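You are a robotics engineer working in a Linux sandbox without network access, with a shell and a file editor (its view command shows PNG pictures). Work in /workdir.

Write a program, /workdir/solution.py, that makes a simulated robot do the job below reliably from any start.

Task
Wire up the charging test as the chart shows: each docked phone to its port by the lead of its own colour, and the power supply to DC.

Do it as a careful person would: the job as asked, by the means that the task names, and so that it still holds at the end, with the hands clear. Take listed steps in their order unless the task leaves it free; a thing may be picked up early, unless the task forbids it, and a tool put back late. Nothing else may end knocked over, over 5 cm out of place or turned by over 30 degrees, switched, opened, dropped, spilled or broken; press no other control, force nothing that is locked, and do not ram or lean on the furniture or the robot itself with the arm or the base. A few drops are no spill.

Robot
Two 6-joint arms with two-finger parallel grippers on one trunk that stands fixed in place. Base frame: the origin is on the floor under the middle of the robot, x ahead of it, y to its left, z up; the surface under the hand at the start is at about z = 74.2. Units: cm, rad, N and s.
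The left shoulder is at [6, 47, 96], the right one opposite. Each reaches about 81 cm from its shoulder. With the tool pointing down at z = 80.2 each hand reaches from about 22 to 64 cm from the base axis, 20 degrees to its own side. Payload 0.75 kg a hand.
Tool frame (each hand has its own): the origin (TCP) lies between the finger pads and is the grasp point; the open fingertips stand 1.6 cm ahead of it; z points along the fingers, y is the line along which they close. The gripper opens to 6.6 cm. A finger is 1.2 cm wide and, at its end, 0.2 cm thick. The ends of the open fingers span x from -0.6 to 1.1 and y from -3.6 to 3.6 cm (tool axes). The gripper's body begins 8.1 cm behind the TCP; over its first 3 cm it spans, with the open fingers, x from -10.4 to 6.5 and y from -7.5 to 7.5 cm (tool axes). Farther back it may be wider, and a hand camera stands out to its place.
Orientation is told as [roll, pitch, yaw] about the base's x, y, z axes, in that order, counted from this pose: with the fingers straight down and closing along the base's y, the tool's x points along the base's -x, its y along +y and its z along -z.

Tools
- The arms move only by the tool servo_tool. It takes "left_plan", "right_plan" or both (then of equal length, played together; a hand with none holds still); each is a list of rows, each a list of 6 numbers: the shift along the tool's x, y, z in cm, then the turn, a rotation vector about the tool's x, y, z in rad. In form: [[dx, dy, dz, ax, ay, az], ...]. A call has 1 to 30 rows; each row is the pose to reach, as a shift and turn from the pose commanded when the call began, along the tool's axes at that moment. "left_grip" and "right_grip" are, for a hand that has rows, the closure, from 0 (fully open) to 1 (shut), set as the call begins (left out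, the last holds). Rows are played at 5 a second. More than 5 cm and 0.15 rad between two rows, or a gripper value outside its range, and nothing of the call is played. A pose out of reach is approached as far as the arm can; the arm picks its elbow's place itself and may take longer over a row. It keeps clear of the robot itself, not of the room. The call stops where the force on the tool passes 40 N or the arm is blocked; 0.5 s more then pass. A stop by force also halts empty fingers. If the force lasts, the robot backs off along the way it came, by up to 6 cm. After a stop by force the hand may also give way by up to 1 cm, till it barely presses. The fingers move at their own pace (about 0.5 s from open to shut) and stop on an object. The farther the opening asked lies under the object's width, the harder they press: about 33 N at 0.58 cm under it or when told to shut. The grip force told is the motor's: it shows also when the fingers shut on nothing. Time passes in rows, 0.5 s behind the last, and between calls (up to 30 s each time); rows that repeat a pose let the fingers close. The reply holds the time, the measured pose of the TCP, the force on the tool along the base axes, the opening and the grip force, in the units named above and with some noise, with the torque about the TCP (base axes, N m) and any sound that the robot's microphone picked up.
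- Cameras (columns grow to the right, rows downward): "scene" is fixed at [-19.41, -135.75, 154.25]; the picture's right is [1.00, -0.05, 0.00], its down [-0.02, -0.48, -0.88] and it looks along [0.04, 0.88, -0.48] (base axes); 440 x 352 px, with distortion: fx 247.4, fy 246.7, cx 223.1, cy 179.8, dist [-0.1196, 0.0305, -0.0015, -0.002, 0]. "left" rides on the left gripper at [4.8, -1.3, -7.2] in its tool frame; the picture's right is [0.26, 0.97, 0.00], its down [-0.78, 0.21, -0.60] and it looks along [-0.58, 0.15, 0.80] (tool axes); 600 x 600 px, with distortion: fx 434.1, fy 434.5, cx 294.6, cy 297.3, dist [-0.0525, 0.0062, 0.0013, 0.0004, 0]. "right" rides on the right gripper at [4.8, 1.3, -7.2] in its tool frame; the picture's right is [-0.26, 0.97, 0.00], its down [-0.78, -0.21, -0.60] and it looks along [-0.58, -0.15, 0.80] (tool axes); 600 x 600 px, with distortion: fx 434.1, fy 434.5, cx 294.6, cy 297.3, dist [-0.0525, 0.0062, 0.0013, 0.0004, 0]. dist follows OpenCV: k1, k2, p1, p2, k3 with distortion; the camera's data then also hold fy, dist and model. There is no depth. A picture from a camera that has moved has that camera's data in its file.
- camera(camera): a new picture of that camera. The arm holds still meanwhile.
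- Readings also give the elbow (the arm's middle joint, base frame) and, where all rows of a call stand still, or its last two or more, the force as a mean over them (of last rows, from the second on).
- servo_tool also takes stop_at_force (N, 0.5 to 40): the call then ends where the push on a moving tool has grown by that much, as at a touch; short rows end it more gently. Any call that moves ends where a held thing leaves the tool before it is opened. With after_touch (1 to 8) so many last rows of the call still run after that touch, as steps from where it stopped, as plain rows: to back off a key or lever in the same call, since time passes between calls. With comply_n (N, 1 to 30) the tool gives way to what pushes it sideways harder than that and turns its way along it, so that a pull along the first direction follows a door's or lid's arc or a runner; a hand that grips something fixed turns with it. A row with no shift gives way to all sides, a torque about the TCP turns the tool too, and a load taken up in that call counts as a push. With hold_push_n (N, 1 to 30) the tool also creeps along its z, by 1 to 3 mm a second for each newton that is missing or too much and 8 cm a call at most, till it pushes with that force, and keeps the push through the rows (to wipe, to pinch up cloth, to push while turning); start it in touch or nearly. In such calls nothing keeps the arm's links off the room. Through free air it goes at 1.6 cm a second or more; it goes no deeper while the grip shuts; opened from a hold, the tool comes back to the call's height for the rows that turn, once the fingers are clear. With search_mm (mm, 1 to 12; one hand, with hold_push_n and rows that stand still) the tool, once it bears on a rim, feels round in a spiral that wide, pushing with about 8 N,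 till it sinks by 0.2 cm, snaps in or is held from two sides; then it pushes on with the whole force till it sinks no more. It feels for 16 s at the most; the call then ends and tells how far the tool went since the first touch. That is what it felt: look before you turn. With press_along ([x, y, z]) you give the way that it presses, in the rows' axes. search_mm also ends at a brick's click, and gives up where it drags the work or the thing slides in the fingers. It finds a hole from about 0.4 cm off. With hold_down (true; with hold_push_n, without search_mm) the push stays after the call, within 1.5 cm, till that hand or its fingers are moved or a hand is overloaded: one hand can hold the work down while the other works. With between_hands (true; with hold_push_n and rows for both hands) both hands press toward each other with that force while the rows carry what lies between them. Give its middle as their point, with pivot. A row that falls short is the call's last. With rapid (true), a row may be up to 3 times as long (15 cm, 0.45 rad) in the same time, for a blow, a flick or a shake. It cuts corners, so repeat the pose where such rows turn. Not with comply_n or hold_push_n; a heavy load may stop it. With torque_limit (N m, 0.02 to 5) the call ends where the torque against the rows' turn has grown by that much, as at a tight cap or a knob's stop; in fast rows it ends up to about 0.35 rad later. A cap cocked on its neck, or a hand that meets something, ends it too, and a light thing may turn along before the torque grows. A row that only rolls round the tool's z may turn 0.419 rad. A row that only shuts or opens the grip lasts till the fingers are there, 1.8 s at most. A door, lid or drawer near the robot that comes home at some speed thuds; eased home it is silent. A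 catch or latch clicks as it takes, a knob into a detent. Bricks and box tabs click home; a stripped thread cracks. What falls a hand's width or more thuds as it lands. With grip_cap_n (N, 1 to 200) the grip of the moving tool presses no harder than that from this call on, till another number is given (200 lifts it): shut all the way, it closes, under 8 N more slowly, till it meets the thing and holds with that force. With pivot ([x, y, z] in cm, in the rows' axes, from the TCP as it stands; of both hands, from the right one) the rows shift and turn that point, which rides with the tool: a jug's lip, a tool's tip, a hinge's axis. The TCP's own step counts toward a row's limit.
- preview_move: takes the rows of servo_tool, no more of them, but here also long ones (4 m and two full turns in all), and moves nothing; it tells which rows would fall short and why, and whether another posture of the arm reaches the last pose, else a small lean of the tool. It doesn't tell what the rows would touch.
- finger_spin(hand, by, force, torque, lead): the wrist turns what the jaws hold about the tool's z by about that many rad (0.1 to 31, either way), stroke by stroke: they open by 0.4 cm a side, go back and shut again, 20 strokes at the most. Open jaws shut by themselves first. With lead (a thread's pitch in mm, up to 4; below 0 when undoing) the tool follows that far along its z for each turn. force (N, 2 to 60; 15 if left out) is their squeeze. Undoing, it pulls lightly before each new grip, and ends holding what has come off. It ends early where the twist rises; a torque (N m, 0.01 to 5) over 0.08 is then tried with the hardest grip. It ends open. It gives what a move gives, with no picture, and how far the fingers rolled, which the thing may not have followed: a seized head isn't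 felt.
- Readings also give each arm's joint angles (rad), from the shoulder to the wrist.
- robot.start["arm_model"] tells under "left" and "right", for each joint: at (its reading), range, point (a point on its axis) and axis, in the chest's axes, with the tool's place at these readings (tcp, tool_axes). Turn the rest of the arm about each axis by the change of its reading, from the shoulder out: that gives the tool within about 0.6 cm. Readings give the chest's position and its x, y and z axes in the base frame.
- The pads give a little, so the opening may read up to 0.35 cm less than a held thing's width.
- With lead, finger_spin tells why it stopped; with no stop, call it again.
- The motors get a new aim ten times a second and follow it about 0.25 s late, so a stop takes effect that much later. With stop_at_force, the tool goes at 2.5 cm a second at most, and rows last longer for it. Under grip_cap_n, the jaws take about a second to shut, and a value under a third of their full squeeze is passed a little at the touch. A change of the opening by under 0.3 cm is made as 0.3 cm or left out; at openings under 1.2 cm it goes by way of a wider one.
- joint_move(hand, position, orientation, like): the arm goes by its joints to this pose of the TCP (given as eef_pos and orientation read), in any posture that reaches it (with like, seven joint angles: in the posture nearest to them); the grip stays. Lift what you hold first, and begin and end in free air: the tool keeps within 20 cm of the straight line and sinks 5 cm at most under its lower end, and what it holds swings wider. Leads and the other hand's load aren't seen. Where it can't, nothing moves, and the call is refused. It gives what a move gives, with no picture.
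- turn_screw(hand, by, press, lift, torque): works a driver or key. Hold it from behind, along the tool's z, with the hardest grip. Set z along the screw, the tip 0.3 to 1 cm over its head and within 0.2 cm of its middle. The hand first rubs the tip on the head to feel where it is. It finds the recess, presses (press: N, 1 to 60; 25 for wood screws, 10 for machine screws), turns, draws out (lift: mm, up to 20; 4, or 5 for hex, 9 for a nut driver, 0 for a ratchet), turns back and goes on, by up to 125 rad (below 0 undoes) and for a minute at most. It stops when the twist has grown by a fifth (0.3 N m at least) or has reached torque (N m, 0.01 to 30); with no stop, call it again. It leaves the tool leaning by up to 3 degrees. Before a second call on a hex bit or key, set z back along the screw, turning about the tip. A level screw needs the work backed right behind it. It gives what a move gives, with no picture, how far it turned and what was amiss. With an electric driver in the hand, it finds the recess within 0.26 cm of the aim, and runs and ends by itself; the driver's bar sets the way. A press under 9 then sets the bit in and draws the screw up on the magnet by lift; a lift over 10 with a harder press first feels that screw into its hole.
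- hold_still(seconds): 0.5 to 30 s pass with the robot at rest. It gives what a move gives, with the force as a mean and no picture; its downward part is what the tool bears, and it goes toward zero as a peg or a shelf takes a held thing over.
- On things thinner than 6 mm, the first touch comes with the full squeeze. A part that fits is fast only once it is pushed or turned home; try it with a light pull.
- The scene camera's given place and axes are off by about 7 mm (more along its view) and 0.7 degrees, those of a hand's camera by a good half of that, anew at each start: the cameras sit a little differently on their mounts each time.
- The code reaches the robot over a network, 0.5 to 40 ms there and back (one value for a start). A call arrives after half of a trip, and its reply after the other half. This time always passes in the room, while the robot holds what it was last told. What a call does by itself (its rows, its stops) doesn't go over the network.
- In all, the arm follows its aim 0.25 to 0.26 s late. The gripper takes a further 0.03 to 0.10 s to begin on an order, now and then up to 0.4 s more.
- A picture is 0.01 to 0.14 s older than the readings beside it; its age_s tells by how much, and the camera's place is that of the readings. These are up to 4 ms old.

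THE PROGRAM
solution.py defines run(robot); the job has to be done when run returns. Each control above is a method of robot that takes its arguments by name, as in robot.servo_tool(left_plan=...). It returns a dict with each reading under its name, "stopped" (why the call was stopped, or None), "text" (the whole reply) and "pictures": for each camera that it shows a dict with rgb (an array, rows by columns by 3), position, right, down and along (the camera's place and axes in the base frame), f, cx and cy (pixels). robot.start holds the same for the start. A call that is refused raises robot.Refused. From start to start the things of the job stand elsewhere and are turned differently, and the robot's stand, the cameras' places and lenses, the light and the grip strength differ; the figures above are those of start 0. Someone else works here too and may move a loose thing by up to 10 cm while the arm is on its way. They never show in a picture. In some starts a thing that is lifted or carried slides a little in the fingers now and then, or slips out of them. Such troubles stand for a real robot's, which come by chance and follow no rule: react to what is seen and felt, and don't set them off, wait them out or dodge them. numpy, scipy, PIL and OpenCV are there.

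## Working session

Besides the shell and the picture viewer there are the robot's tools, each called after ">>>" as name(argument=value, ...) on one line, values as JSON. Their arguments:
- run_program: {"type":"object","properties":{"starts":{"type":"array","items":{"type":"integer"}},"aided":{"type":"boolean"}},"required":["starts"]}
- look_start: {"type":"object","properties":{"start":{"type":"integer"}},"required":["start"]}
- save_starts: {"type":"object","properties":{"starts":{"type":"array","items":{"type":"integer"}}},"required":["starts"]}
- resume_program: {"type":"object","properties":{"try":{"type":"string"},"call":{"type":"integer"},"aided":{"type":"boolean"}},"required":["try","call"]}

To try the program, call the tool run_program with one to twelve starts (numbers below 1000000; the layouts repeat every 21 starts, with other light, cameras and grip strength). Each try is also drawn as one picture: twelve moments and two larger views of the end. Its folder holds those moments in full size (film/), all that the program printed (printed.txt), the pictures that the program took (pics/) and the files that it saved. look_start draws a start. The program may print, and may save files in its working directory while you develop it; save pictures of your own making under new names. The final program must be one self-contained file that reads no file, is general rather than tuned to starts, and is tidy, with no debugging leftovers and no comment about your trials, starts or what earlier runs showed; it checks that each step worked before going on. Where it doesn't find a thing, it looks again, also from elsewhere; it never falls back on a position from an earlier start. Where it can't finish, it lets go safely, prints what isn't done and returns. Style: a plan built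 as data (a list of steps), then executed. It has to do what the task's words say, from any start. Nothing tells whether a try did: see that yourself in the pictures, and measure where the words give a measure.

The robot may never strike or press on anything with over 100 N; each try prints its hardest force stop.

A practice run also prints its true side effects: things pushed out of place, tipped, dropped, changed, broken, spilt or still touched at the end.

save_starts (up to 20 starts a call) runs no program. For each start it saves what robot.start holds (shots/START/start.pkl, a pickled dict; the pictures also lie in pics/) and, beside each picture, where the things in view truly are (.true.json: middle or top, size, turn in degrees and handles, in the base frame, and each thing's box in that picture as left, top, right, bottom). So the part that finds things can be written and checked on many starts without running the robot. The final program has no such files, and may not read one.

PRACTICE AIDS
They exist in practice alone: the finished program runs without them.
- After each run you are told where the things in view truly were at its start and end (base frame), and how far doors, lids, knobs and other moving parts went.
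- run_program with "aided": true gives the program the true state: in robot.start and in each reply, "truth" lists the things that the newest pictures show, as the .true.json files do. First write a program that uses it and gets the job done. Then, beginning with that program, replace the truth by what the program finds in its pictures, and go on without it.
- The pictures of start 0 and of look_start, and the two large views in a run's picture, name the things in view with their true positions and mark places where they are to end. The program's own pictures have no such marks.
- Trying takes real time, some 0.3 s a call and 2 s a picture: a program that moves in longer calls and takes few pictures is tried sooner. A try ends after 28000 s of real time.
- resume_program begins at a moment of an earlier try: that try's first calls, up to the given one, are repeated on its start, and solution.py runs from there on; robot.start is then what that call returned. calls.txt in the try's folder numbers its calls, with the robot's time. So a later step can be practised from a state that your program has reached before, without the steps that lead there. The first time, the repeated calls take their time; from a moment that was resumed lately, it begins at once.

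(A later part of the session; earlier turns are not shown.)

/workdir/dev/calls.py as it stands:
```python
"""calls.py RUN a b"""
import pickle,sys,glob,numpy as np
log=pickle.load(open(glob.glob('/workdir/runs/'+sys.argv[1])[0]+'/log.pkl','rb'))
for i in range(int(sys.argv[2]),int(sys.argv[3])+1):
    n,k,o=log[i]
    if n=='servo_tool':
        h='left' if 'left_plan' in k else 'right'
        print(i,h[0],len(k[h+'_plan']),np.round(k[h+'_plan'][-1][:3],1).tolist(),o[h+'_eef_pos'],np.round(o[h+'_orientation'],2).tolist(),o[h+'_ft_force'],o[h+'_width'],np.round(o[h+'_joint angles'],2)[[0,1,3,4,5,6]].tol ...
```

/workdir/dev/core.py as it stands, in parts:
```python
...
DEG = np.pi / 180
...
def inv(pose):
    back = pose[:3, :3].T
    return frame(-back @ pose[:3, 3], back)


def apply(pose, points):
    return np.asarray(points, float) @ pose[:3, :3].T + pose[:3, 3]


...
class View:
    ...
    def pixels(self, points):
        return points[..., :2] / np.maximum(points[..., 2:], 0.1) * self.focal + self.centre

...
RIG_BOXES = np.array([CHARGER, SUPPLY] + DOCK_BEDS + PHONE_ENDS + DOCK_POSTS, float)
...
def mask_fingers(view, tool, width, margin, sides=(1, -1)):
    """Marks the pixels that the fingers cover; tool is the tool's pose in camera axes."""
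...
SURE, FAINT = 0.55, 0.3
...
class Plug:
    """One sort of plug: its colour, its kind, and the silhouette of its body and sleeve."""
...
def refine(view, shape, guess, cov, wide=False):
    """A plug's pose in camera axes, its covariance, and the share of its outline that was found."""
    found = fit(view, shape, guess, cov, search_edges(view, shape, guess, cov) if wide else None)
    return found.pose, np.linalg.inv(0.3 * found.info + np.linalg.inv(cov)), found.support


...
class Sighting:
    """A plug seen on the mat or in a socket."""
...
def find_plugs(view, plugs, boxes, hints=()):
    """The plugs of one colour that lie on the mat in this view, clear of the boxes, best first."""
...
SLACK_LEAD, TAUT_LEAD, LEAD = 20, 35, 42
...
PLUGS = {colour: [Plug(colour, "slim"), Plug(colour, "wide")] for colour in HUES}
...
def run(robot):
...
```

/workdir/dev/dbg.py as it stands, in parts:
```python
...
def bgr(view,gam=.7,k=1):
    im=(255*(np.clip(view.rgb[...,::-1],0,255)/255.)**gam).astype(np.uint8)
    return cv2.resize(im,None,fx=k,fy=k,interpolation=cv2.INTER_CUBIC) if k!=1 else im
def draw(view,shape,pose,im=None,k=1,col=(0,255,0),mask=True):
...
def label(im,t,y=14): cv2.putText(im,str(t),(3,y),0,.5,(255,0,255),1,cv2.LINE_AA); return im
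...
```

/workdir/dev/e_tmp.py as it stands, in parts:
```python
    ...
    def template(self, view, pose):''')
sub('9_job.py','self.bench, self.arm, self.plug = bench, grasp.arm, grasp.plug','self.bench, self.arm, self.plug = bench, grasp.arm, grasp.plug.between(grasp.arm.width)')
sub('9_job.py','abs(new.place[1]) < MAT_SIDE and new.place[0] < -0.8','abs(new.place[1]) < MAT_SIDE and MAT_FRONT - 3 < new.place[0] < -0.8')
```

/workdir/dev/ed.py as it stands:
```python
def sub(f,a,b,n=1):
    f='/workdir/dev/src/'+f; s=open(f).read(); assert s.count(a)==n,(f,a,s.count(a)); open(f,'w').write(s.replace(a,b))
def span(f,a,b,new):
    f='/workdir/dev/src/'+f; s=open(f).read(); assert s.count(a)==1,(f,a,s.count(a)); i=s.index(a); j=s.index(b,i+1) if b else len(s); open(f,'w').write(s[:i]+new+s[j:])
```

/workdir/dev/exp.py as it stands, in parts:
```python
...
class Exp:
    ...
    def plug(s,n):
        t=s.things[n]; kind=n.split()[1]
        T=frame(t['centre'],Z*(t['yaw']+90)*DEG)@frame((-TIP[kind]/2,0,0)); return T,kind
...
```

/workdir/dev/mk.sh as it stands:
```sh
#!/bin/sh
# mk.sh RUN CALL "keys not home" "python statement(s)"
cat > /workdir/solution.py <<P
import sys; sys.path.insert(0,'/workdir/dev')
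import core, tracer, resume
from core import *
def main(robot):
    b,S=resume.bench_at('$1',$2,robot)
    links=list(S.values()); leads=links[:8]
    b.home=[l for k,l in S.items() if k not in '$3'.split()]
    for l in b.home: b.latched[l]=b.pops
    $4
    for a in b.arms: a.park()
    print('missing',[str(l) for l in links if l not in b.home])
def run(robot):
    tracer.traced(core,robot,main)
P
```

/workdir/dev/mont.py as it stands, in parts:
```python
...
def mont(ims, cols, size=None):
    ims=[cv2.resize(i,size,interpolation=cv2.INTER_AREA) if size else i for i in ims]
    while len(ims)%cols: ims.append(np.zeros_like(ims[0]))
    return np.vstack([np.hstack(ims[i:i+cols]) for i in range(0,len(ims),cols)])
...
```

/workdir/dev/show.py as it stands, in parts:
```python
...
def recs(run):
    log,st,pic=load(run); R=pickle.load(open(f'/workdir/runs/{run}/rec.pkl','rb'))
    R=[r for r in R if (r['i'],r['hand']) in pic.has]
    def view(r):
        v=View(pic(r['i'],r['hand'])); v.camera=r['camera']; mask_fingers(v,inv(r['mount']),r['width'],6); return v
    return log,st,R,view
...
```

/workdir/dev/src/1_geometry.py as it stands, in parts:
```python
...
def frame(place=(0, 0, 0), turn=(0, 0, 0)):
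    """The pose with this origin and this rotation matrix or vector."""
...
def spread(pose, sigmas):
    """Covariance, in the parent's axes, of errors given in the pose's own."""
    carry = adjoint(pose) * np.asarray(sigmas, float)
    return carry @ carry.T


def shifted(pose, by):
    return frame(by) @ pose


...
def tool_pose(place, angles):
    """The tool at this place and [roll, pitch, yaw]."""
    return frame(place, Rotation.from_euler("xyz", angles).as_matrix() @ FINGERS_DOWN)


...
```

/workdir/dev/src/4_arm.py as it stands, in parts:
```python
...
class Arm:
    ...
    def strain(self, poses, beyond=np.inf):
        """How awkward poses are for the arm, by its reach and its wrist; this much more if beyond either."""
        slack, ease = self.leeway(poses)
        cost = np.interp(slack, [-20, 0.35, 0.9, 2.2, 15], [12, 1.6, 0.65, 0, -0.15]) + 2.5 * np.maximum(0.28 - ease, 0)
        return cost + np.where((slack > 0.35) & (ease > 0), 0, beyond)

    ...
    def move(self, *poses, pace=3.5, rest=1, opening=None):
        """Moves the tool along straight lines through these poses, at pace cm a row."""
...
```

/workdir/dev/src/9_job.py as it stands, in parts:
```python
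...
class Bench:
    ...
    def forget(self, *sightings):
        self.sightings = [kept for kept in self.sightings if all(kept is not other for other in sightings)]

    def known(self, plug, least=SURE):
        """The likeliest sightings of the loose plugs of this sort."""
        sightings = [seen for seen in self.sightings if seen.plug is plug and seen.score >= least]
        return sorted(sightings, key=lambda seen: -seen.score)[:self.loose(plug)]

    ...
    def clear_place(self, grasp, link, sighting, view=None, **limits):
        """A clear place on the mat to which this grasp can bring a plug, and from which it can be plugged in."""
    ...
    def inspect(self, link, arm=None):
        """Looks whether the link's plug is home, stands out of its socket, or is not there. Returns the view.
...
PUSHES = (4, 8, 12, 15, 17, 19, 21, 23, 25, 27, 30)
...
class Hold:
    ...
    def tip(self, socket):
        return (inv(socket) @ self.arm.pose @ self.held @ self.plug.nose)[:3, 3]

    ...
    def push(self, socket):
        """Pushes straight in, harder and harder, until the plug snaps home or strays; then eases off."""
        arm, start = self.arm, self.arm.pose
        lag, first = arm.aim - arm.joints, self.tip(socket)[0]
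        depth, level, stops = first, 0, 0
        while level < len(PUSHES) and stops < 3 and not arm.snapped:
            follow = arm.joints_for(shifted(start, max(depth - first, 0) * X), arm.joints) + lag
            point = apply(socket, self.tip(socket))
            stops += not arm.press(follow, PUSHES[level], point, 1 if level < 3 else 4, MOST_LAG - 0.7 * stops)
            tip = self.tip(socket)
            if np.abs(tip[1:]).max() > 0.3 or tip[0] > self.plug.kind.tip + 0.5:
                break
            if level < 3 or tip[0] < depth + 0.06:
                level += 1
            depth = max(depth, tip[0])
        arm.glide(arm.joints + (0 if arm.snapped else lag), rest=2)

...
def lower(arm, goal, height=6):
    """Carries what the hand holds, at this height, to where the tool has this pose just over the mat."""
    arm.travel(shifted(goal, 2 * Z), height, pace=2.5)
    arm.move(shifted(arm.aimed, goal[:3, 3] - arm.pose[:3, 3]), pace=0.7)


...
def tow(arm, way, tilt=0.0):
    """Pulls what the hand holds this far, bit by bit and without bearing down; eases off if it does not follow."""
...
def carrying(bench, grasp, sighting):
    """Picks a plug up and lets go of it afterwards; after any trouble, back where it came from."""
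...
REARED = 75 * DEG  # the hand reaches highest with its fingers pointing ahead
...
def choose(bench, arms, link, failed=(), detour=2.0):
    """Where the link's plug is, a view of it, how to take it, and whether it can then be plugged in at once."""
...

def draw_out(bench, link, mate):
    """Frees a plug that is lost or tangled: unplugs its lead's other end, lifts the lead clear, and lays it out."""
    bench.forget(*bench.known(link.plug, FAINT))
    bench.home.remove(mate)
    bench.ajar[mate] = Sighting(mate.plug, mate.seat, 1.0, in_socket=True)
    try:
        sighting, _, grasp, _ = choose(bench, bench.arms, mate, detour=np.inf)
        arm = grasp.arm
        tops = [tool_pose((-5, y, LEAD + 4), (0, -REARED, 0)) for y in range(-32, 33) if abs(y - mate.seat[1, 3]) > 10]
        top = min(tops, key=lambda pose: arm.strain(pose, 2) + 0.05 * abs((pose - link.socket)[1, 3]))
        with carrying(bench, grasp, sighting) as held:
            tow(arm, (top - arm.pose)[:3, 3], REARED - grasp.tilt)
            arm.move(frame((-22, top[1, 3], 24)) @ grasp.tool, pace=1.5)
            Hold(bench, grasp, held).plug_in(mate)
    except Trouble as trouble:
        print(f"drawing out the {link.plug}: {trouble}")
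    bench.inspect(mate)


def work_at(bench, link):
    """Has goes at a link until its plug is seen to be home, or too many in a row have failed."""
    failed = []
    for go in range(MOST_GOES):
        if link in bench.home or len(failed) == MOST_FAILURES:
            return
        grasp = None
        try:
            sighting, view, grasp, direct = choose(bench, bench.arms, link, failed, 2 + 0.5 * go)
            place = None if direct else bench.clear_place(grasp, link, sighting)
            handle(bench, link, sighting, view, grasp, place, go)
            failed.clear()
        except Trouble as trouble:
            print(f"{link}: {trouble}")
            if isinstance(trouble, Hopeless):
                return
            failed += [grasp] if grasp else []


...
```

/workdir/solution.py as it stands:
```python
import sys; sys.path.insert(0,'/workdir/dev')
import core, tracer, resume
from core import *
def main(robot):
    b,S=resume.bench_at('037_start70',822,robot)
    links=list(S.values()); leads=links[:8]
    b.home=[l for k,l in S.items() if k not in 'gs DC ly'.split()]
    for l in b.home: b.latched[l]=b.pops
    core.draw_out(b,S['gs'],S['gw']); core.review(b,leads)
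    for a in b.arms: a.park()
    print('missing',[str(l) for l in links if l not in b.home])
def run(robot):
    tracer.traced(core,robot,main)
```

View /workdir/dev/z.png

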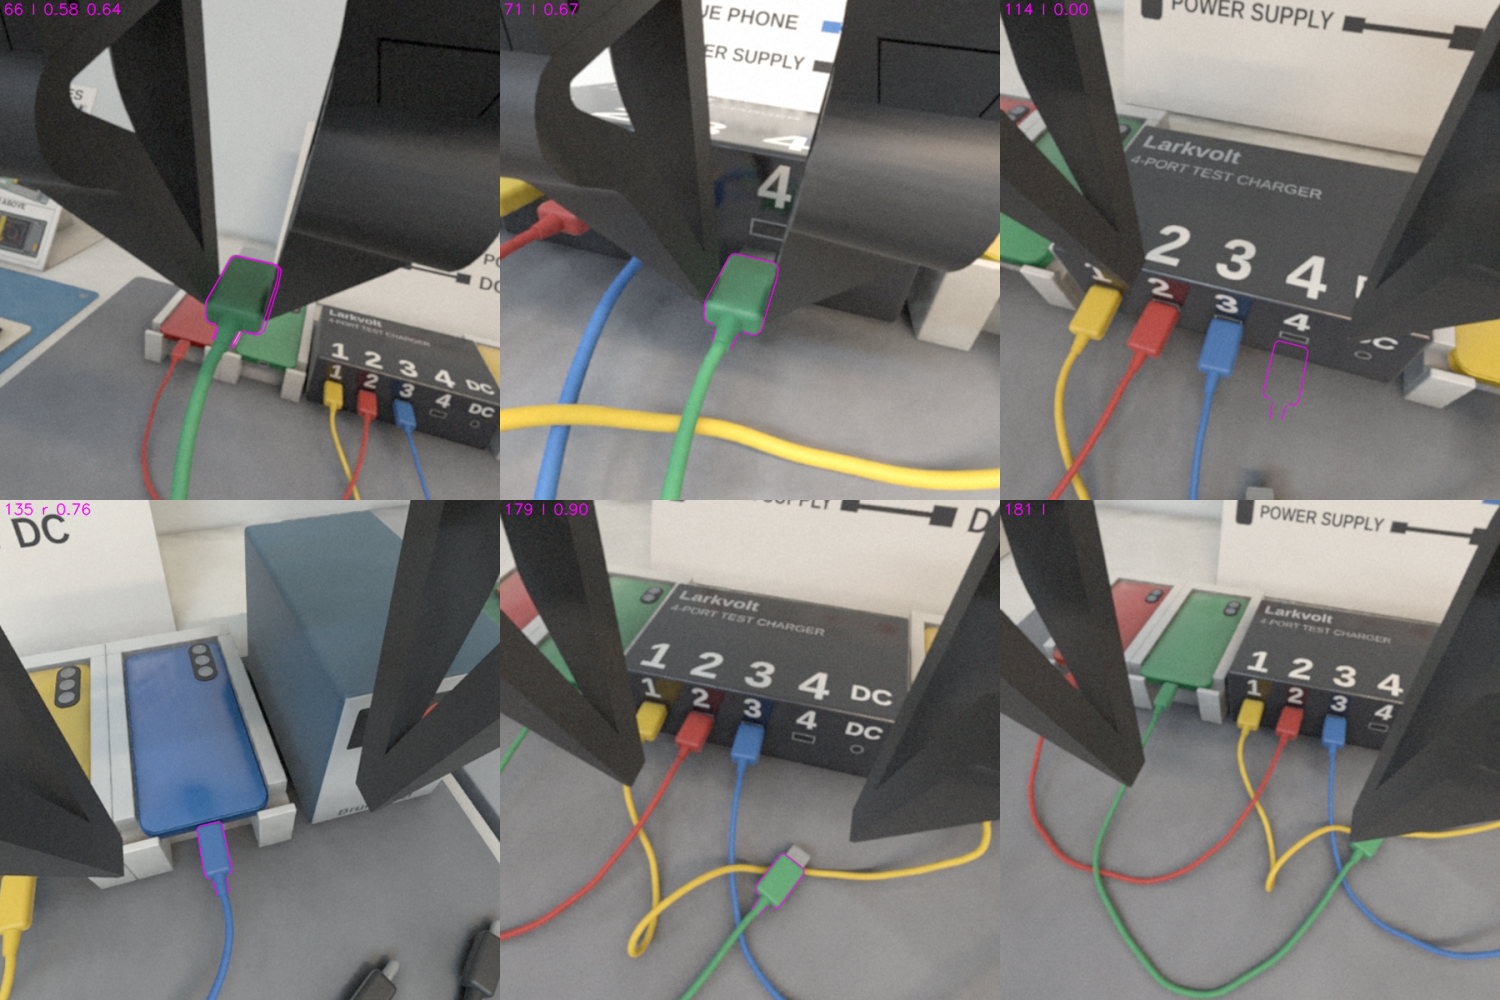

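```bash
cd /workdir/dev; python3 - <<'E'
import glob,re,numpy as np
rows=[]
for f in sorted(glob.glob('/workdir/runs/03[0-9]_start*/out.txt')+glob.glob('/workdir/runs/04*_start*/out.txt')):
    first=None
    for l in open(f):
        w=l.split()
        if len(w)>2 and w[1]=='approach': first=float(re.findall(r'-?\d+\.\d*',l)[0])
        if len(w)>2 and w[1]=='push':
            tr=[(int(re.match(r'\d+',x)[0]),float(x.split(':')[1].split(',')[0])) for x in w[3:-1]]
            d={}
            for F,x in tr: d[F]=x
            rows.append((f.split('/')[-2],w[0],w[2],first,d))
ok=[r for r in rows if r[2]=='True']; print(len(ok),len(rows))
for F in (12,15,17,19,21):
    v=np.sort([r[4][F] for r in ok if F in r[4]]); print(F,len(v),v[:12], 'gain',np.sort([r[4][F]-r[3] for r in ok if F in r[4]])[:6].round(2))
for r in rows:
    if r[2]=='False' and max(r[4])>=15: print(r[0],r[1],r[3],r[4])
E
```

```text
563 610
12 563 [-0.09 -0.01 -0.    0.01  0.05  0.09  0.09  0.1   0.1   0.11  0.12  0.13] gain [0.05 0.05 0.05 0.06 0.07 0.14]
15 533 [0.   0.09 0.1  0.13 0.13 0.21 0.25 0.26 0.26 0.26 0.26 0.26] gain [0.1  0.17 0.18 0.23 0.24 0.25]
17 174 [0.04 0.11 0.28 0.28 0.29 0.32 0.33 0.36 0.36 0.36 0.37 0.38] gain [0.11 0.21 0.32 0.33 0.37 0.37]
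19 86 [0.11 0.3  0.32 0.36 0.38 0.42 0.43 0.43 0.45 0.45 0.48 0.48] gain [0.11 0.39 0.4  0.41 0.41 0.44]
21 41 [0.38 0.45 0.49 0.53 0.57 0.6  0.6  0.64 0.64 0.66 0.67 0.67] gain [0.42 0.47 0.48 0.5  0.53 0.55]
030_start13 389 0.03 {4: 0.07, 8: 0.18, 12: 0.33, 15: 0.36, 17: 0.41, 19: 0.44, 21: 0.53, 23: 0.75}
031_start13 198 -0.01 {4: 0.12, 8: 0.14, 12: 0.16, 15: 0.14, 17: 0.15, 19: 0.16, 21: 0.15, 23: 0.16, 25: 0.17, 27: 0.16}
032_start33 372 -0.04 {4: 0.15, 8: 0.22, 12: 0.25, 15: 0.41, 17: 1.15}
034_start43 328 -0.04 {4: 0.13, 8: 0.13, 12: 0.14, 15: 0.15, 17: 0.15, 19: 0.16, 21: 0.16, 23: 0.16, 25: 0.16, 27: 0.17, 30: 0.17}
037_start67 238 -0.18 {4: -0.02, 8: -0.01, 12: -0.01, 15: -0.0, 17: 0.01, 19: 0.01, 21: 0.01, 23: -0.03, 25: 0.04}
037_start70 164 0.14 {4: 0.15, 8: 0.16, 12: 0.18, 15: 0.2, 17: 0.2, 19: 0.21, 21: 0.25, 23: 0.23, 25: 0.28, 27: 0.28, 30: 0.5}
037_start70 645 -0.17 {4: -0.15, 8: 0.04, 12: 0.08, 15: 0.1, 17: 0.14}
037_start75 437 0.0 {4: 0.2, 8: 0.24, 12: 0.25, 15: 0.26, 17: 0.27, 19: 0.28, 21: 0.29, 23: 0.29, 25: 0.3, 27: 0.31, 30: 1.76}
037_start75 516 -0.04 {4: 0.16, 8: 0.22, 12: 0.23, 15: 0.25, 17: 0.26, 19: 0.27, 21: 0.28, 23: 0.28, 25: 0.28, 27: 0.31, 30: 1.37}
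037_start77 77 0.07 {4: 0.15, 8: 0.19, 12: 0.23, 15: 0.23, 17: 0.23, 19: 0.26, 21: 0.27, 23: 0.27, 25: 0.25, 27: 0.26, 30: 0.22}
037_start77 105 -0.01 {4: 0.16, 8: 0.23, 12: 0.24, 15: 0.24, 17: 0.26, 19: 0.27, 21: 0.27, 23: 0.27, 25: 0.27, 27: 0.27, 30: 0.28}
037_start77 133 -0.04 {4: 0.12, 8: 0.25, 12: 0.26, 15: 0.28, 17: 0.28, 19: 0.31, 21: 0.31, 23: 0.31, 25: 0.32, 27: 0.32, 30: 0.27}
037_start77 160 -0.02 {4: 0.23, 8: 0.26, 12: 0.26, 15: 0.27, 17: 0.27, 19: 0.28, 21: 0.28, 23: 0.28, 25: 0.29, 27: 0.29, 30: 0.31}
037_start77 189 0.03 {4: 0.2, 8: 0.23, 12: 0.25, 15: 0.26, 17: 0.27, 19: 0.28, 21: 0.28, 23: 0.29, 25: 0.29, 27: 0.29, 30: 0.25}
037_start77 233 -0.01 {4: 0.19, 8: 0.37, 12: 0.54, 15: 0.58, 17: 0.57, 19: 0.6, 21: 0.59, 23: 0.6, 25: 0.61, 27: 0.6, 30: 0.58}
037_start77 261 -0.03 {4: 0.19, 8: 0.35, 12: 0.54, 15: 0.57, 17: 0.59, 19: 0.59, 21: 0.59, 23: 0.61, 25: 0.61, 27: 0.61, 30: 0.63}
037_start77 289 0.02 {4: 0.17, 8: 0.27, 12: 0.54, 15: 0.55, 17: 0.59, 19: 0.58, 21: 0.58, 23: 0.59, 25: 0.59, 27: 0.6, 30: 0.6}
037_start77 318 0.05 {4: 0.12, 8: 0.28, 12: 0.42, 15: 0.56, 17: 0.58, 19: 0.58, 21: 0.58, 23: 0.59, 25: 0.6, 27: 0.6, 30: 0.56}
037_start77 347 0.09 {4: 0.12, 8: 0.23, 12: 0.37, 15: 0.55, 17: 0.56, 19: 0.57, 21: 0.56, 23: 0.56, 25: 0.58, 27: 0.58, 30: 0.59}
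037_start77 463 0.05 {4: 0.21, 8: 0.33, 12: 0.52, 15: 0.54, 17: 0.55, 19: 0.55, 21: 0.56, 23: 0.57, 25: 0.55, 27: 0.55, 30: 0.56}
037_start77 493 0.0 {4: 0.15, 8: 0.25, 12: 0.32, 15: 0.49, 17: 0.49, 19: 0.52, 21: 0.54, 23: 0.53, 25: 0.54, 27: 0.54, 30: 0.52}
037_start77 522 0.08 {4: 0.28, 8: 0.34, 12: 0.5, 15: 0.51, 17: 0.51, 19: 0.51, 21: 0.52, 23: 0.52, 25: 0.56, 27: 0.56, 30: 0.53}
037_start77 551 0.0 {4: 0.14, 8: 0.31, 12: 0.42, 15: 0.57, 17: 0.56, 19: 0.58, 21: 0.59, 23: 0.6, 25: 0.6, 27: 0.61, 30: 0.57}
037_start77 580 -0.05 {4: 0.18, 8: 0.3, 12: 0.38, 15: 0.55, 17: 0.55, 19: 0.56, 21: 0.56, 23: 0.56, 25: 0.57, 27: 0.58, 30: 0.59}
037_start78 717 0.06 {4: 0.53, 8: 0.7, 12: 0.73, 15: 1.7}
037_start78 780 0.11 {4: 0.3, 8: 0.39, 12: 0.41, 15: 0.42, 17: 0.42, 19: 0.43, 21: 0.43, 23: 0.44, 25: 0.44, 27: 0.48, 30: 1.71}
037_start78 883 0.05 {4: 0.41, 8: 0.57, 12: 0.66, 15: 0.76, 17: 0.79, 19: 0.83, 21: 0.87, 23: 0.94, 25: 0.98, 27: 0.98, 30: 1.07}
037_start78 915 0.08 {4: 0.35, 8: 0.51, 12: 0.52, 15: 0.53, 17: 0.53, 19: 0.54, 21: 0.54, 23: 0.55, 25: 0.56, 27: 1.26}
037_start78 946 -0.01 {4: 0.26, 8: 0.61, 12: 0.62, 15: 0.91, 17: 0.94, 19: 0.97, 21: 1.04, 23: 1.05, 25: 1.07, 27: 1.08, 30: 1.15}
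037_start78 1070 0.1 {4: 0.38, 8: 0.45, 12: 0.47, 15: 0.47, 17: 0.49, 19: 0.49, 21: 0.5, 23: 0.5, 25: 0.49, 27: 0.55, 30: 1.24}
037_start78 1099 0.05 {4: 0.46, 8: 0.59, 12: 0.61, 15: 0.61, 17: 0.62, 19: 0.63, 21: 0.63, 23: 0.63, 25: 0.63, 27: 0.76, 30: 1.16}
042_start70 100 -0.2 {4: -0.1, 8: -0.08, 12: -0.07, 15: -0.08, 17: -0.02, 19: -0.02, 21: -0.02, 23: 0.06, 25: 0.92, 27: 0.94, 30: 1.36}
```

```bash
cd /workdir/dev; sed -n '/^def fit/,$p' src/2_pictures.py; cat > t44.py <<'E'
from show import *
log,st,R,view=recs('042_start70')
for r in R:
    if r['i'] in (66,68,71):
        c,k,g,p,sup=r['fits'][0]; plug=Plug(c,k); v=view(r); mask_fingers(v,inv(r['mount']),r['width'],2,(int(np.sign(r['mount'][1,3])),))
        for name,sig,wide in (('tight',np.array([1,.2,1,.2,1,.2])*.06,False),('wide',[0.3, 0.04, 0.2, 0.04, 0.2, 0.04],True),('wide2',[0.3, 0.04, 0.2, 0.04, 0.2, 0.04],False)):
            q=g; out=[]
            for it in range(5):
                q,cov,s=refine(v,plug,q,spread(q,sig),wide); h=r['mount']@q@plug.nose
                out.append('%.2f(%.2f,%.2f,%.2f,%.0f)'%(s,*h[:3,3],np.arctan2(h[2,0],-h[0,0])/DEG))
            print(r['i'],name,*out)
E
python3 t44.py
```

```text
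def fit(view, shape, guess, cov, start=None, widths=(4, 2.5, 1.5, 1, 1)):
    """Draws a shape onto the edges in the view, from a guess with this covariance."""
    pose = guess if start is None else start
    prior = np.linalg.inv(cov)
    for width in widths:
        points, normals, kinds = shape.outline(view, pose)
        if len(points) < 6:
            return Fit(guess, np.zeros((6, 6)), np.zeros(6), 0.0, 0.0)
        gain = view.motion(points, normals)
        offsets, sure = view.peaks(view.pixels(points), normals, kinds, int(2.5 * width + 1), shape.key)
        step, strayed = np.zeros(6), twist(pose @ inv(guess))
        for _ in range(4):
            match = sure * np.exp(-0.5 * ((offsets - (gain @ step)[:, None]) / width) ** 2)
            total = match.sum(1)
            errors = (match * offsets).sum(1) / (total + 1e-9)
            weights = total / (total + 0.3)
            weighted = gain.T * weights / width ** 2
            info = weighted @ gain
            step = np.linalg.solve(info + prior, weighted @ errors - prior @ strayed)
        pose = untwist(step) @ pose
    return Fit(pose, info, weighted @ (errors - gain @ step), weights.mean(), weights.sum())


def search(view, points, score, guess, cov, trials):
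    """The pose near the guess at which score(pixels of the points, for each trial) is highest."""
    rng = np.random.default_rng(0)
    prior, root = np.linalg.inv(cov), np.linalg.cholesky(cov)
    points = apply(guess, points)
    tried = rng.standard_normal((trials, 6)) @ root.T * 1.3
    for scale in (0.4, 0.25, 0.15, 0.08, 0.04, 0):
        turns = Rotation.from_rotvec(tried[:, 3:]).as_matrix()
        pixels = view.pixels(np.float32(points @ turns.transpose(0, 2, 1) + tried[:, None, :3]))
        best = tried[np.argsort(0.5 * ((tried @ prior) * tried).sum(1) - score(pixels))[:30]]
        around = np.repeat(best, trials // 90, axis=0)
        steps = scale * rng.uniform(0.2, 1.2, (len(around), 1)) * rng.standard_normal(around.shape)
        tried = np.vstack([best, around + steps @ root.T])
    return untwist(best[0]) @ guess


def search_edges(view, shape, guess, cov, trials=1500):
    points, normals, kinds = shape.outline(view, guess)
    if len(points) < 6:
        return guess

    def score(pixels):
        strength = view.response(pixels.transpose(1, 0, 2), normals, kinds, 2.5, shape.key)
        return 60 * (np.maximum(strength, 0) ** 2 / (strength ** 2 + 0.05 ** 2)).mean(0)

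    return search(view, apply(inv(guess), points), score, guess, cov, trials)


66 tight 0.14(-1.26,-0.01,2.80,41) 0.19(-1.26,-0.01,2.89,41) 0.25(-1.48,0.03,2.86,37) 0.40(-1.65,0.04,2.85,34) 0.57(-1.91,-0.06,2.44,25)
66 wide 0.64(-2.15,-0.03,2.67,22) 0.66(-2.24,-0.00,2.76,20) 0.66(-2.30,0.02,2.81,19) 0.67(-2.31,0.02,2.83,19) 0.67(-2.32,0.02,2.84,19)
66 wide2 0.64(-2.15,-0.03,2.67,22) 0.66(-2.24,-0.00,2.76,20) 0.66(-2.30,0.02,2.81,19) 0.67(-2.31,0.02,2.83,19) 0.67(-2.32,0.02,2.84,19)
68 tight 0.56(-1.82,-0.15,2.29,25) 0.59(-1.84,-0.14,2.31,25) 0.58(-1.86,-0.14,2.34,24) 0.59(-1.88,-0.14,2.36,24) 0.59(-1.90,-0.13,2.38,24)
68 wide 0.64(-2.07,-0.03,2.54,22) 0.67(-2.16,0.06,2.62,20) 0.67(-2.20,0.09,2.65,19) 0.67(-2.21,0.10,2.66,19) 0.67(-2.21,0.10,2.67,19)
68 wide2 0.65(-2.07,-0.04,2.54,22) 0.66(-2.16,0.06,2.62,20) 0.67(-2.20,0.09,2.65,19) 0.67(-2.21,0.10,2.66,19) 0.67(-2.22,0.11,2.67,19)
71 tight 0.61(-1.94,-0.09,2.29,22) 0.64(-1.96,-0.06,2.30,22) 0.66(-1.99,-0.03,2.33,21) 0.67(-2.02,-0.02,2.36,21) 0.68(-2.05,-0.00,2.39,20)
71 wide 0.68(-2.08,0.01,2.42,20) 0.68(-2.14,0.04,2.47,19) 0.68(-2.15,0.04,2.48,19) 0.68(-2.15,0.04,2.48,19) 0.68(-2.16,0.04,2.49,19)
71 wide2 0.68(-2.08,0.01,2.42,20) 0.68(-2.14,0.04,2.47,19) 0.68(-2.15,0.04,2.48,19) 0.68(-2.15,0.04,2.48,19) 0.68(-2.15,0.04,2.49,19)
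```

```bash
cd /workdir/dev; cat > e.py <<'E'
from ed import *
span('9_job.py','def draw_out(','def work_at(','''def draw_out(bench, link, mate):
    """Frees a plug that is lost or tangled: unplugs its lead's other end, lifts the lead clear, and lays it out."""
    bench.forget(*bench.known(link.plug, FAINT))
    bench.home.remove(mate)
    bench.ajar[mate] = Sighting(mate.plug, mate.seat, 1.0, in_socket=True)
    try:
        sighting, _, grasp, _ = choose(bench, bench.arms, mate, detour=np.inf)
        arm, place = grasp.arm, bench.clear_place(grasp, mate, Sighting(mate.plug, shifted(mate.seat, -9 * X), 1.0))
        tops = [tool_pose((-3, y, LEAD + 4), (0, -REARED, 0)) for y in range(-32, 33) if abs(y - place[1, 3]) > 10]
        top = min(tops, key=lambda pose: arm.strain(pose, 2) + 0.05 * abs((pose - link.socket)[1, 3]))
        with carrying(bench, grasp, sighting):
            tow(arm, (top - arm.pose)[:3, 3], REARED - grasp.tilt)
            arm.move(frame((-20, top[1, 3], 24)) @ grasp.tool, pace=1.5)
            lower(arm, place @ grasp.tool)
        bench.sightings.append(Sighting(mate.plug, place, 1.0))
    except Trouble as trouble:
        print(f"drawing out the {link.plug}: {trouble}")
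        bench.inspect(mate)


''')
sub('9_job.py','''            if np.abs(tip[1:]).max() > 0.3 or tip[0] > self.plug.kind.tip + 0.5:
''','''            on_rim = PUSHES[level] > 16 and tip[0] < first + 0.29
            if on_rim or np.abs(tip[1:]).max() > 0.3 or tip[0] > self.plug.kind.tip + 0.5:
''')
E
python3 e.py; sh build.sh; grep -n "def push" -A 22 src/9_job.py; sh mk.sh 037_start74 398 "yw DC ly" "core.draw_out(b,S['yw'],S['ys']); core.work_at(b,S['ys']); core.work_at(b,S['yw']); core.review(b,leads)"
```

```text
278:    def push(self, socket):
279-        """Pushes straight in, harder and harder, until the plug snaps home or strays; then eases off."""
280-        arm, start = self.arm, self.arm.pose
281-        lag, first = arm.aim - arm.joints, self.tip(socket)[0]
282-        depth, level, stops = first, 0, 0
283-        while level < len(PUSHES) and stops < 3 and not arm.snapped:
284-            follow = arm.joints_for(shifted(start, max(depth - first, 0) * X), arm.joints) + lag
285-            point = apply(socket, self.tip(socket))
286-            stops += not arm.press(follow, PUSHES[level], point, 1 if level < 3 else 4, MOST_LAG - 0.7 * stops)
287-            tip = self.tip(socket)
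288-            on_rim = PUSHES[level] > 16 and tip[0] < first + 0.29
289-            if on_rim or np.abs(tip[1:]).max() > 0.3 or tip[0] > self.plug.kind.tip + 0.5:
290-                break
291-            if level < 3 or tip[0] < depth + 0.06:
292-                level += 1
293-            depth = max(depth, tip[0])
294-        arm.glide(arm.joints + (0 if arm.snapped else lag), rest=2)
295-
296-    def withdraw(self, socket):
297-        """Draws the tip back out of the socket. Tells whether it came."""
298-        for _ in range(4):
299-            self.arm.nudge(-1.5 * X)
300-            if self.tip(socket)[0] < -0.8:
```

>>> resume_program(try="037_start74", call=398)

```text
start 74: the program ran to its end; ended at 775 s after 209 calls; force stops 0; side effects: none; picture: runs/043_start74/film.png
truly, at the start (base frame, cm): red lead middle [31.3, 12.2, 74.4]; red slim plug middle [43.1, 11.7, 74.6], turned -114.0 degrees; red wide plug middle [39.5, 3.5, 74.6], turned -114.0 degrees; yellow lead middle [32.4, 27.6, 74.4]; yellow slim plug middle [44.2, 26.4, 74.6], turned -118.0 degrees; blue lead middle [28.9, -0.9, 74.4]; blue slim plug middle [40.7, -1.1, 74.6], turned -113.0 degrees; blue wide plug middle [37.3, -9.4, 74.6], turned -113.0 degrees; black lead middle [26.3, -20.8, 74.4]; black round plug middle [36.7, -14.8, 74.7], turned -82.0 degrees; black round plug middle [37.9, -23.8, 74.7], turned -82.0 degrees; docked phone middle [59.9, 29.7, 77.6], turned -95.0 degrees; docked phone middle [59.2, 20.7, 77.6], turned -95.0 degrees; speaker cover middle [40.2, 53.0, 75.6], turned -95.0 degrees; phone battery middle [48.3, 54.1, 75.7], turned -95.0 degrees; docked phone middle [56.8, -8.2, 77.6], turned -95.0 degrees
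truly, at the end (base frame, cm): red lead middle [41.7, 17.8, 76.2]; red wide plug middle [50.3, 10.4, 77.4], turned -96.0 degrees; green lead middle [39.9, 12.0, 75.7]; green slim plug middle [51.1, 21.2, 77.6], turned -90.0 degrees; green wide plug middle [49.7, 3.3, 77.4], turned -91.0 degrees; yellow lead middle [42.3, 6.2, 77.2]; yellow wide plug middle [50.6, 13.9, 77.4], turned -95.0 degrees; blue lead middle [42.3, -4.7, 76.2]; blue wide plug middle [50.0, 6.9, 77.4], turned -93.0 degrees; black lead middle [26.3, -20.9, 74.4]; black round plug middle [37.9, -23.8, 74.7], turned -82.0 degrees; freshly glued phone middle [40.9, -54.5, 76.1], turned -95.0 degrees; phone battery middle [48.3, 54.1, 75.7], turned -95.0 degrees; short parts rest middle [45.0, 57.0, 74.8], turned -95.0 degrees; lilac back glass middle [50.9, -55.4, 75.7], turned -95.0 degrees; end stop middle [39.5, -65.0, 75.0], turned -95.0 degrees
missing ['black round plug into port DC', 'black round plug into the supply']
```

```bash
cd /workdir/dev; sh sm.sh 043; python3 calls.py 043_start74 28 75 | cut -c1-120 | awk '$1<42 || $1%3==0 || /stop/'; sh mk.sh 037_start79 555 "gs DC ly" "core.draw_out(b,S['gs'],S['gw']); core.work_at(b,S['gw']); core.work_at(b,S['gs']); core.review(b,leads)"
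```

```text
## 043_start74 208 calls
19 yel.slim: <DRAW> [r30 -1,-14,0] <pop@35> <U19>>-12,-18,-15
66 yel.slim: [r30 -12,-18,-27] P12
100 yel.wide: [r30 -8,-24,-21]>-16,-5,66 [l0 cord-2 drag7 -16,-5,71]>-15,-12,61 [r22 drag4 -14,-10,74]>-9,0,70 [l22 -9,0,75] P15
final yels0.03 yelw0.05 reds0.17 gres0.17 redw0.04 bluw0.07 grew0.17 blus0.05
28 r 1 [0.1, -0.1, 0.2] [48.55, -8.58, 78.95] [0.02, -0.46, -0.18] [-0.8, -0.3, 1.2] 2.67   
29 r 1 [0.1, -0.1, 0.1] [48.56, -8.61, 78.81] [0.02, -0.47, -0.18] [0.4, -0.2, 1.6] 2.67   
30 r 4 [0.0, 0.0, 0.0] [48.56, -8.81, 78.72] [0.02, -0.47, -0.19] [-0.9, -1.0, 2.7] 1.19   
31 r 3 [0.8, 0.8, -0.8] [48.53, -8.82, 78.72] [0.02, -0.47, -0.19] [1.7, -3.0, 3.0] 1.19   
32 r 3 [1.2, 0.7, -0.4] [48.48, -8.84, 78.75] [0.02, -0.46, -0.2] [4.8, -2.6, 3.3] 1.19   
33 r 3 [1.2, 0.7, -0.3] [48.35, -8.79, 78.73] [0.02, -0.46, -0.2] [6.7, -4.0, 5.7] 1.19   
34 r 3 [0.9, 0.5, -0.2] [48.34, -8.8, 78.73] [0.02, -0.46, -0.21] [8.3, -6.0, 7.0] 1.19   
35 r 3 [0.6, 0.3, -0.2] [47.72, -8.48, 78.69] [0.01, -0.45, -0.2] [4.1, -3.7, -0.4] 1.19  pop 
36 r 3 [0.6, 0.3, -0.2] [43.49, -4.58, 78.34] [0.03, -0.43, -0.13] [0.6, -0.1, 0.6] 1.19   
37 r 6 [-2.6, -3.6, -0.0] [44.79, -8.5, 77.72] [-0.01, -0.45, -0.18] [3.2, 5.4, -1.8] 1.19   
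38 r 5 [-2.1, 0.1, -4.4] [44.62, -8.55, 82.19] [-0.01, -0.45, -0.18] [0.1, 1.2, -2.1] 1.18   
39 r 2 [-0.9, -0.6, -1.4] [44.92, -8.98, 84.13] [0.0, -0.48, -0.18] [3.4, 5.2, -2.4] 1.18   
40 r 2 [-0.9, -0.6, -1.3] [45.0, -9.69, 85.74] [0.0, -0.52, -0.18] [4.1, 4.9, -2.1] 1.18   
41 r 2 [-1.0, -0.6, -1.3] [45.19, -10.37, 87.39] [0.0, -0.55, -0.19] [3.4, 4.2, -1.5] 1.18   
42 r 2 [-1.0, -0.6, -1.3] [45.22, -11.09, 88.99] [0.01, -0.58, -0.18] [3.9, 3.6, -2.0] 1.18   
45 r 2 [-1.1, -0.6, -1.2] [45.45, -12.97, 93.81] [0.02, -0.68, -0.19] [3.4, 4.1, -0.7] 1.18   
48 r 2 [-1.2, -0.6, -1.0] [45.56, -14.83, 98.63] [0.02, -0.78, -0.2] [2.9, 4.9, -1.4] 1.18   
51 r 2 [-1.3, -0.6, -0.9] [45.7, -16.69, 103.45] [0.02, -0.89, -0.19] [2.9, 4.0, -1.7] 1.18   
54 r 2 [-1.4, -0.6, -0.8] [45.63, -18.22, 107.77] [0.04, -0.98, -0.19] [3.2, 6.0, -2.9] 1.18   
57 r 2 [-1.5, -0.6, -0.6] [46.06, -20.59, 112.83] [0.02, -1.09, -0.19] [1.0, 1.7, -1.0] 1.18   
60 r 2 [-1.6, -0.6, -0.5] [46.34, -22.6, 117.46] [0.04, -1.18, -0.2] [0.2, 1.3, -1.3] 1.18   
63 r 12 [2.1, 11.1, 22.6] [37.34, -11.7, 78.06] [-0.02, -0.48, -0.4] [-2.0, -2.7, 1.9] 1.18   
66 r 7 [-1.8, -0.1, -8.4] [35.72, -10.94, 82.84] [-0.04, -0.47, -0.39] [1.0, 1.1, -2.6] 1.97   
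69 r 10 [-3.0, 0.5, 9.1] [37.75, -11.1, 80.21] [-0.03, -0.47, -0.61] [0.1, -0.2, 1.0] 2.7   
75 r 4 [0.0, 0.0, 0.0] [37.9, -11.4, 75.86] [-0.02, -0.48, -0.62] [-0.1, 1.4, 1.9] 1.19   
```

>>> resume_program(try="037_start79", call=555)

```text
start 79: the program ran to its end; ended at 1538 s after 602 calls; force stops 0; side effects: none; picture: runs/044_start79/film.png
truly, at the start (base frame, cm): red lead middle [34.6, -12.9, 74.4]; red slim plug middle [42.7, -4.3, 74.6], turned -66.0 degrees; red wide plug middle [46.6, -12.4, 74.6], turned -65.0 degrees; green lead middle [25.9, 25.1, 74.3]; green slim plug middle [37.7, 24.5, 74.6], turned -115.0 degrees; green wide plug middle [34.0, 16.3, 74.6], turned -115.0 degrees; yellow lead middle [32.6, 21.5, 74.8]; yellow slim plug middle [44.2, 24.4, 74.6], turned -99.0 degrees; yellow wide plug middle [42.9, 15.5, 74.6], turned -99.0 degrees; blue lead middle [35.7, -14.4, 74.5]; blue slim plug middle [45.8, -8.0, 74.6], turned -79.0 degrees; blue wide plug middle [47.4, -16.8, 74.6], turned -79.0 degrees; black lead middle [26.7, -22.2, 74.2]; black round plug middle [36.8, -15.3, 74.8], turned -75.0 degrees; black round plug middle [38.2, -24.2, 74.7], turned -78.0 degrees; docked phone middle [57.2, 16.5, 77.6], turned -87.0 degrees
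truly, at the end (base frame, cm): red lead middle [38.9, 15.0, 75.8]; red wide plug middle [49.7, 5.1, 77.4], turned -90.0 degrees; green lead middle [40.0, 5.5, 76.0]; green slim plug middle [49.1, 16.1, 77.6], turned -88.0 degrees; green wide plug middle [50.1, -2.0, 77.5], turned 96.0 degrees; yellow lead middle [37.4, 3.8, 75.6]; yellow slim plug middle [44.1, -8.4, 75.2], turned -10.0 degrees; yellow wide plug middle [49.5, 8.6, 77.4], turned 90.0 degrees; blue lead middle [41.1, -5.3, 75.9]; black lead middle [27.4, -26.1, 74.3]; black round plug middle [37.7, -27.0, 74.7], turned -117.0 degrees; black round plug middle [37.4, -34.3, 74.7], turned -116.0 degrees; short parts rest middle [38.1, 50.5, 74.8], turned -87.0 degrees; freshly glued phone middle [49.4, -60.6, 76.1], turned -87.0 degrees; docked phone middle [56.7, 25.5, 77.6], turned -87.0 degrees; stripped phone frame middle [42.3, 73.3, 76.6], turned -87.0 degrees
98 green wide plug into port 4: it is nowhere to be seen
138 green slim plug into the green phone: it is nowhere to be seen
191 green slim plug into the green phone: it is nowhere to be seen
239 green wide plug into port 4: it is nowhere to be seen
305 green slim plug into the green phone: it is nowhere to be seen
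357 green wide plug into port 4: it is nowhere to be seen
missing ['yellow slim plug into the yellow phone', 'blue slim plug into the blue phone', 'blue wide plug into port 3', 'black round plug into port DC', 'black round plug into the supply']
```

```bash
cd /workdir/dev; sh sm.sh 044; RAW=1 python3 show.py 044_start79 4 400 19-22 72-84
```

```text
## 044_start79 601 calls
19 gre.wide: <DRAW> [r30 -1,-4,0] <pop@38> <U21>>-11,-3,2
67 gre.wide: !!98:it is nowhere to be seen
98 gre.slim: !!138:it is nowhere to be seen
157 gre.slim: !!191:it is nowhere to be seen
191 gre.wide: [r30 -11,-2,-23]>-16,-8,-62 !!239:it is nowhere to be seen
258 gre.slim: [l30 -14,-8,-52]>-10,-4,-43 !!305:it is nowhere to be seen
305 gre.wide: [r30 g drag4 -9,-4,-36]>-11,-17,-67 !!357:it is nowhere to be seen
376 gre.slim: [r3 s0.2 drag4 -4,-12,-82]>-11,-6,-76 <pop@397> [l30 drag4 -9,-6,-25]>-12,4,18 <pop@425> [l30 drag4 -12,3,34]>-11,15,39 [l30 -12,15,57] pFAIL pFAIL P25
537 gre.wide: [r30 -13,-15,-98] P15
final reds0.07 yelw0.15 redw0.11 bluw0.16 yels0.03 blus0.08 gres0.08 grew0.15
[19, 21, 73, 76, 78, 81, 83]
```

View /workdir/dev/z.png

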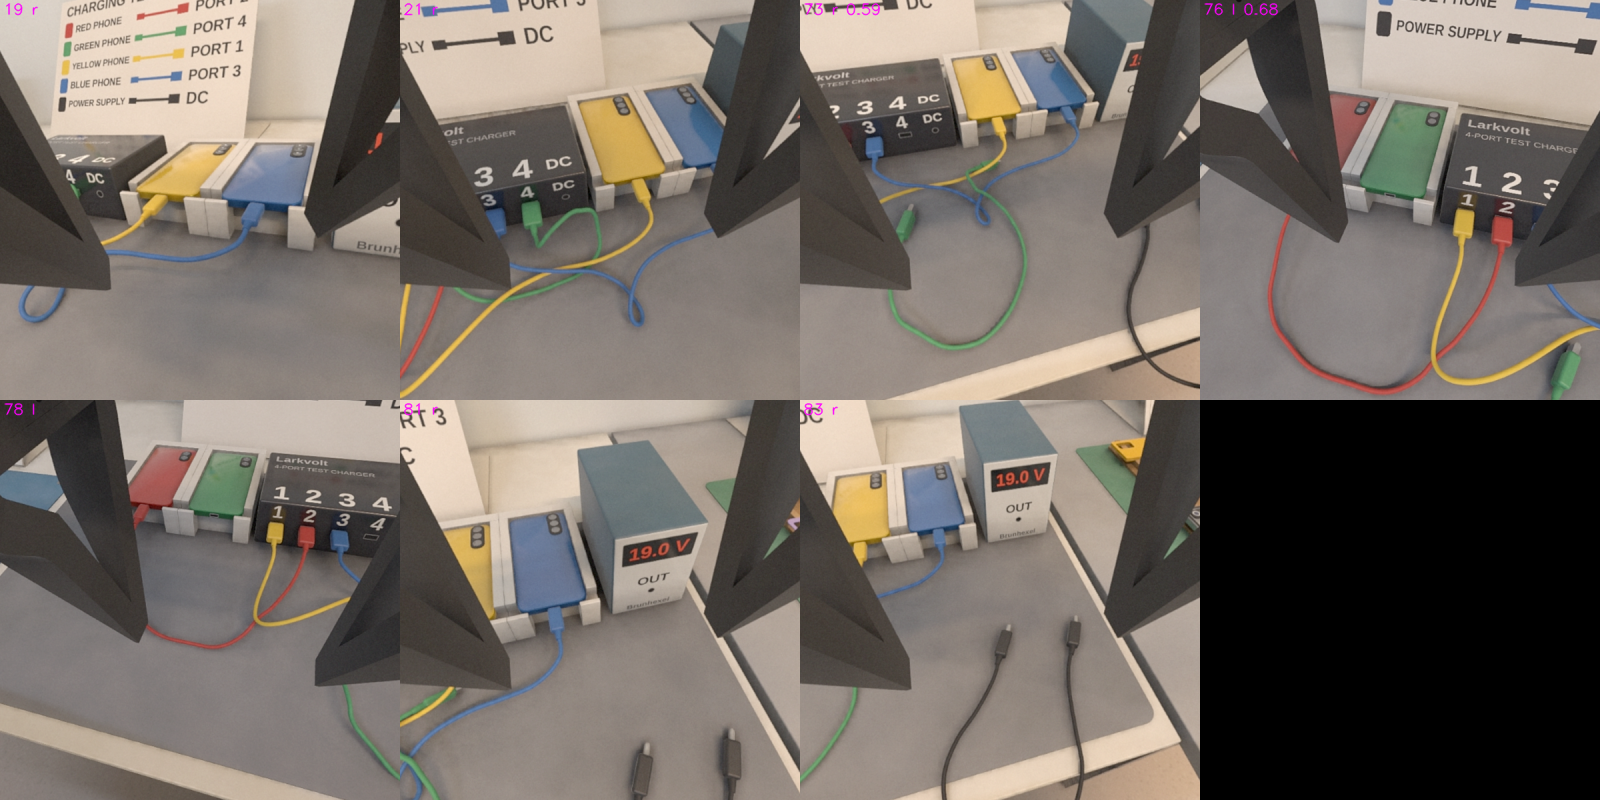

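```bash
cd /workdir/dev; cat > t45.py <<'E'
from show import *
import core as C
def case(run,idx,colour):
    log,st,R,view=recs(run); ims=[]
    for r in R:
        if r['i'] in idx:
            v=view(r); got=[]; f=C.match_plug
            def g(view,plug,place,ev,*st):
                s=f(view,plug,place,ev,*st); got.append((s,st)); return s
            C.match_plug=g; C.find_plugs(v,C.PLUGS[colour],RIG_BOXES); C.match_plug=f
            got=sorted(got,key=lambda x:-x[0].score)[:4]
            print(run[-2:],r['i'],*['%s%s %.2f (%.0f,%.0f r%.0f p%.0f)'%(s.plug.name[0],[round(a/DEG) for a in st],s.score,*s.place[:2],s.roll/DEG,s.pitch/DEG) for s,st in got])
            if got and got[0][0].score>0:
                s=got[0][0]; u=v.pixels(apply(inv(v.camera),s.place)); im=draw(v,s.plug,inv(v.camera)@s.pose,bgr(v,k=3),k=3,col=(255,0,255))
                ims.append(label(cv2.getRectSubPix(im,(260,260),tuple(3*u)),r['i']))
    return ims
if __name__=='__main__':
    ims=case('044_start79',range(67,80),'green')+case('044_start79',range(207,216),'green')+case('044_start79',range(274,282),'green')+case('037_start74',range(311,322),'yellow')
    cv2.imwrite('z.png',mont(ims,6))
E
python3 t45.py
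```

```text
79 69 w[0, 90] 0.80 (-11,-2 r89 p-0) s[0, 90] 0.79 (-11,-2 r77 p-2) w[0, 90] 0.78 (-11,-2 r89 p-0) s[0, 90] 0.77 (-11,-2 r77 p-2)
79 71 s[] 0.81 (-11,-2 r3 p0) s[0, 90] 0.50 (-6,-11 r-90 p0) w[0, 90] 0.46 (-6,-12 r77 p-1) s[22, 0] 0.44 (-5,-13 r0 p23)
79 73 s[] 0.59 (-10,-2 r0 p1) s[0, 90] 0.58 (-12,-3 r78 p-3) w[0, 90] 0.58 (-11,-2 r88 p0) s[22, 0] 0.53 (-11,-3 r0 p17)
79 76 w[0, 90] 0.74 (-11,-2 r-87 p-0) s[0, 90] 0.68 (-11,-2 r-73 p-0) s[] 0.68 (-11,-3 r-1 p-1) s[22, 0] 0.50 (-11,-2 r-2 p12)
79 78
79 208 w[0, 90] 0.83 (-15,-8 r88 p-0) s[] 0.76 (-15,-8 r3 p-1) s[0, 90] 0.76 (-15,-8 r72 p-1) s[22, 0] 0.54 (-15,-8 r5 p11)
79 210 s[] 0.84 (-14,-8 r0 p-1) s[] 0.82 (-14,-8 r0 p-0) w[] 0.31 (-15,-8 r-0 p0) w[] 0.30 (-15,-8 r-0 p0)
79 212 s[0, 90] 0.51 (-5,-11 r89 p-0) w[0, 90] 0.49 (-15,-8 r86 p-1) w[0, 90] 0.44 (-6,-12 r76 p-0) s[] 0.38 (-15,-8 r0 p-0)
79 214
79 275 w[0, 90] 0.79 (-9,-4 r88 p0) w[0, 90] 0.77 (-9,-4 r88 p0) s[0, 90] 0.75 (-9,-4 r74 p-1) s[0, 90] 0.73 (-9,-4 r74 p-1)
79 278 w[0, 90] 0.78 (-9,-4 r88 p0) s[0, 90] 0.75 (-9,-4 r72 p1) w[0, 90] 0.74 (-9,-4 r88 p0) s[0, 90] 0.73 (-9,-4 r72 p0)
79 280 w[0, 90] 0.65 (-9,-4 r87 p1) s[0, 90] 0.58 (-10,-4 r74 p-3) s[22, 0] 0.47 (-9,-5 r1 p16) s[] 0.44 (-8,-4 r1 p-1)
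74 312 s[22, 0] 0.55 (-8,1 r0 p14) w[0, 90] 0.52 (-9,1 r85 p1) s[0, 90] 0.46 (-9,1 r77 p-0) s[] 0.44 (-8,1 r-1 p-1)
74 314 w[22, 0] 0.56 (-16,-1 r-3 p26) s[22, 0] 0.52 (-9,4 r-0 p25) s[22, 0] 0.48 (-9,4 r-1 p23) w[0, 90] 0.41 (-9,4 r88 p1)
74 316 s[22, 0] 0.43 (-16,-2 r-0 p19) w[0, 90] 0.42 (-16,-2 r84 p-1) s[] 0.36 (-16,-2 r-0 p0) s[0, 90] 0.31 (-17,-2 r81 p-0)
74 319 w[] 0.50 (0,-15 r1 p-1) w[22, 0] 0.36 (0,-15 r2 p26) w[0, 90] 0.34 (-1,-15 r-70 p1) s[0, 90] 0.25 (-1,-15 r-90 p-1)
```

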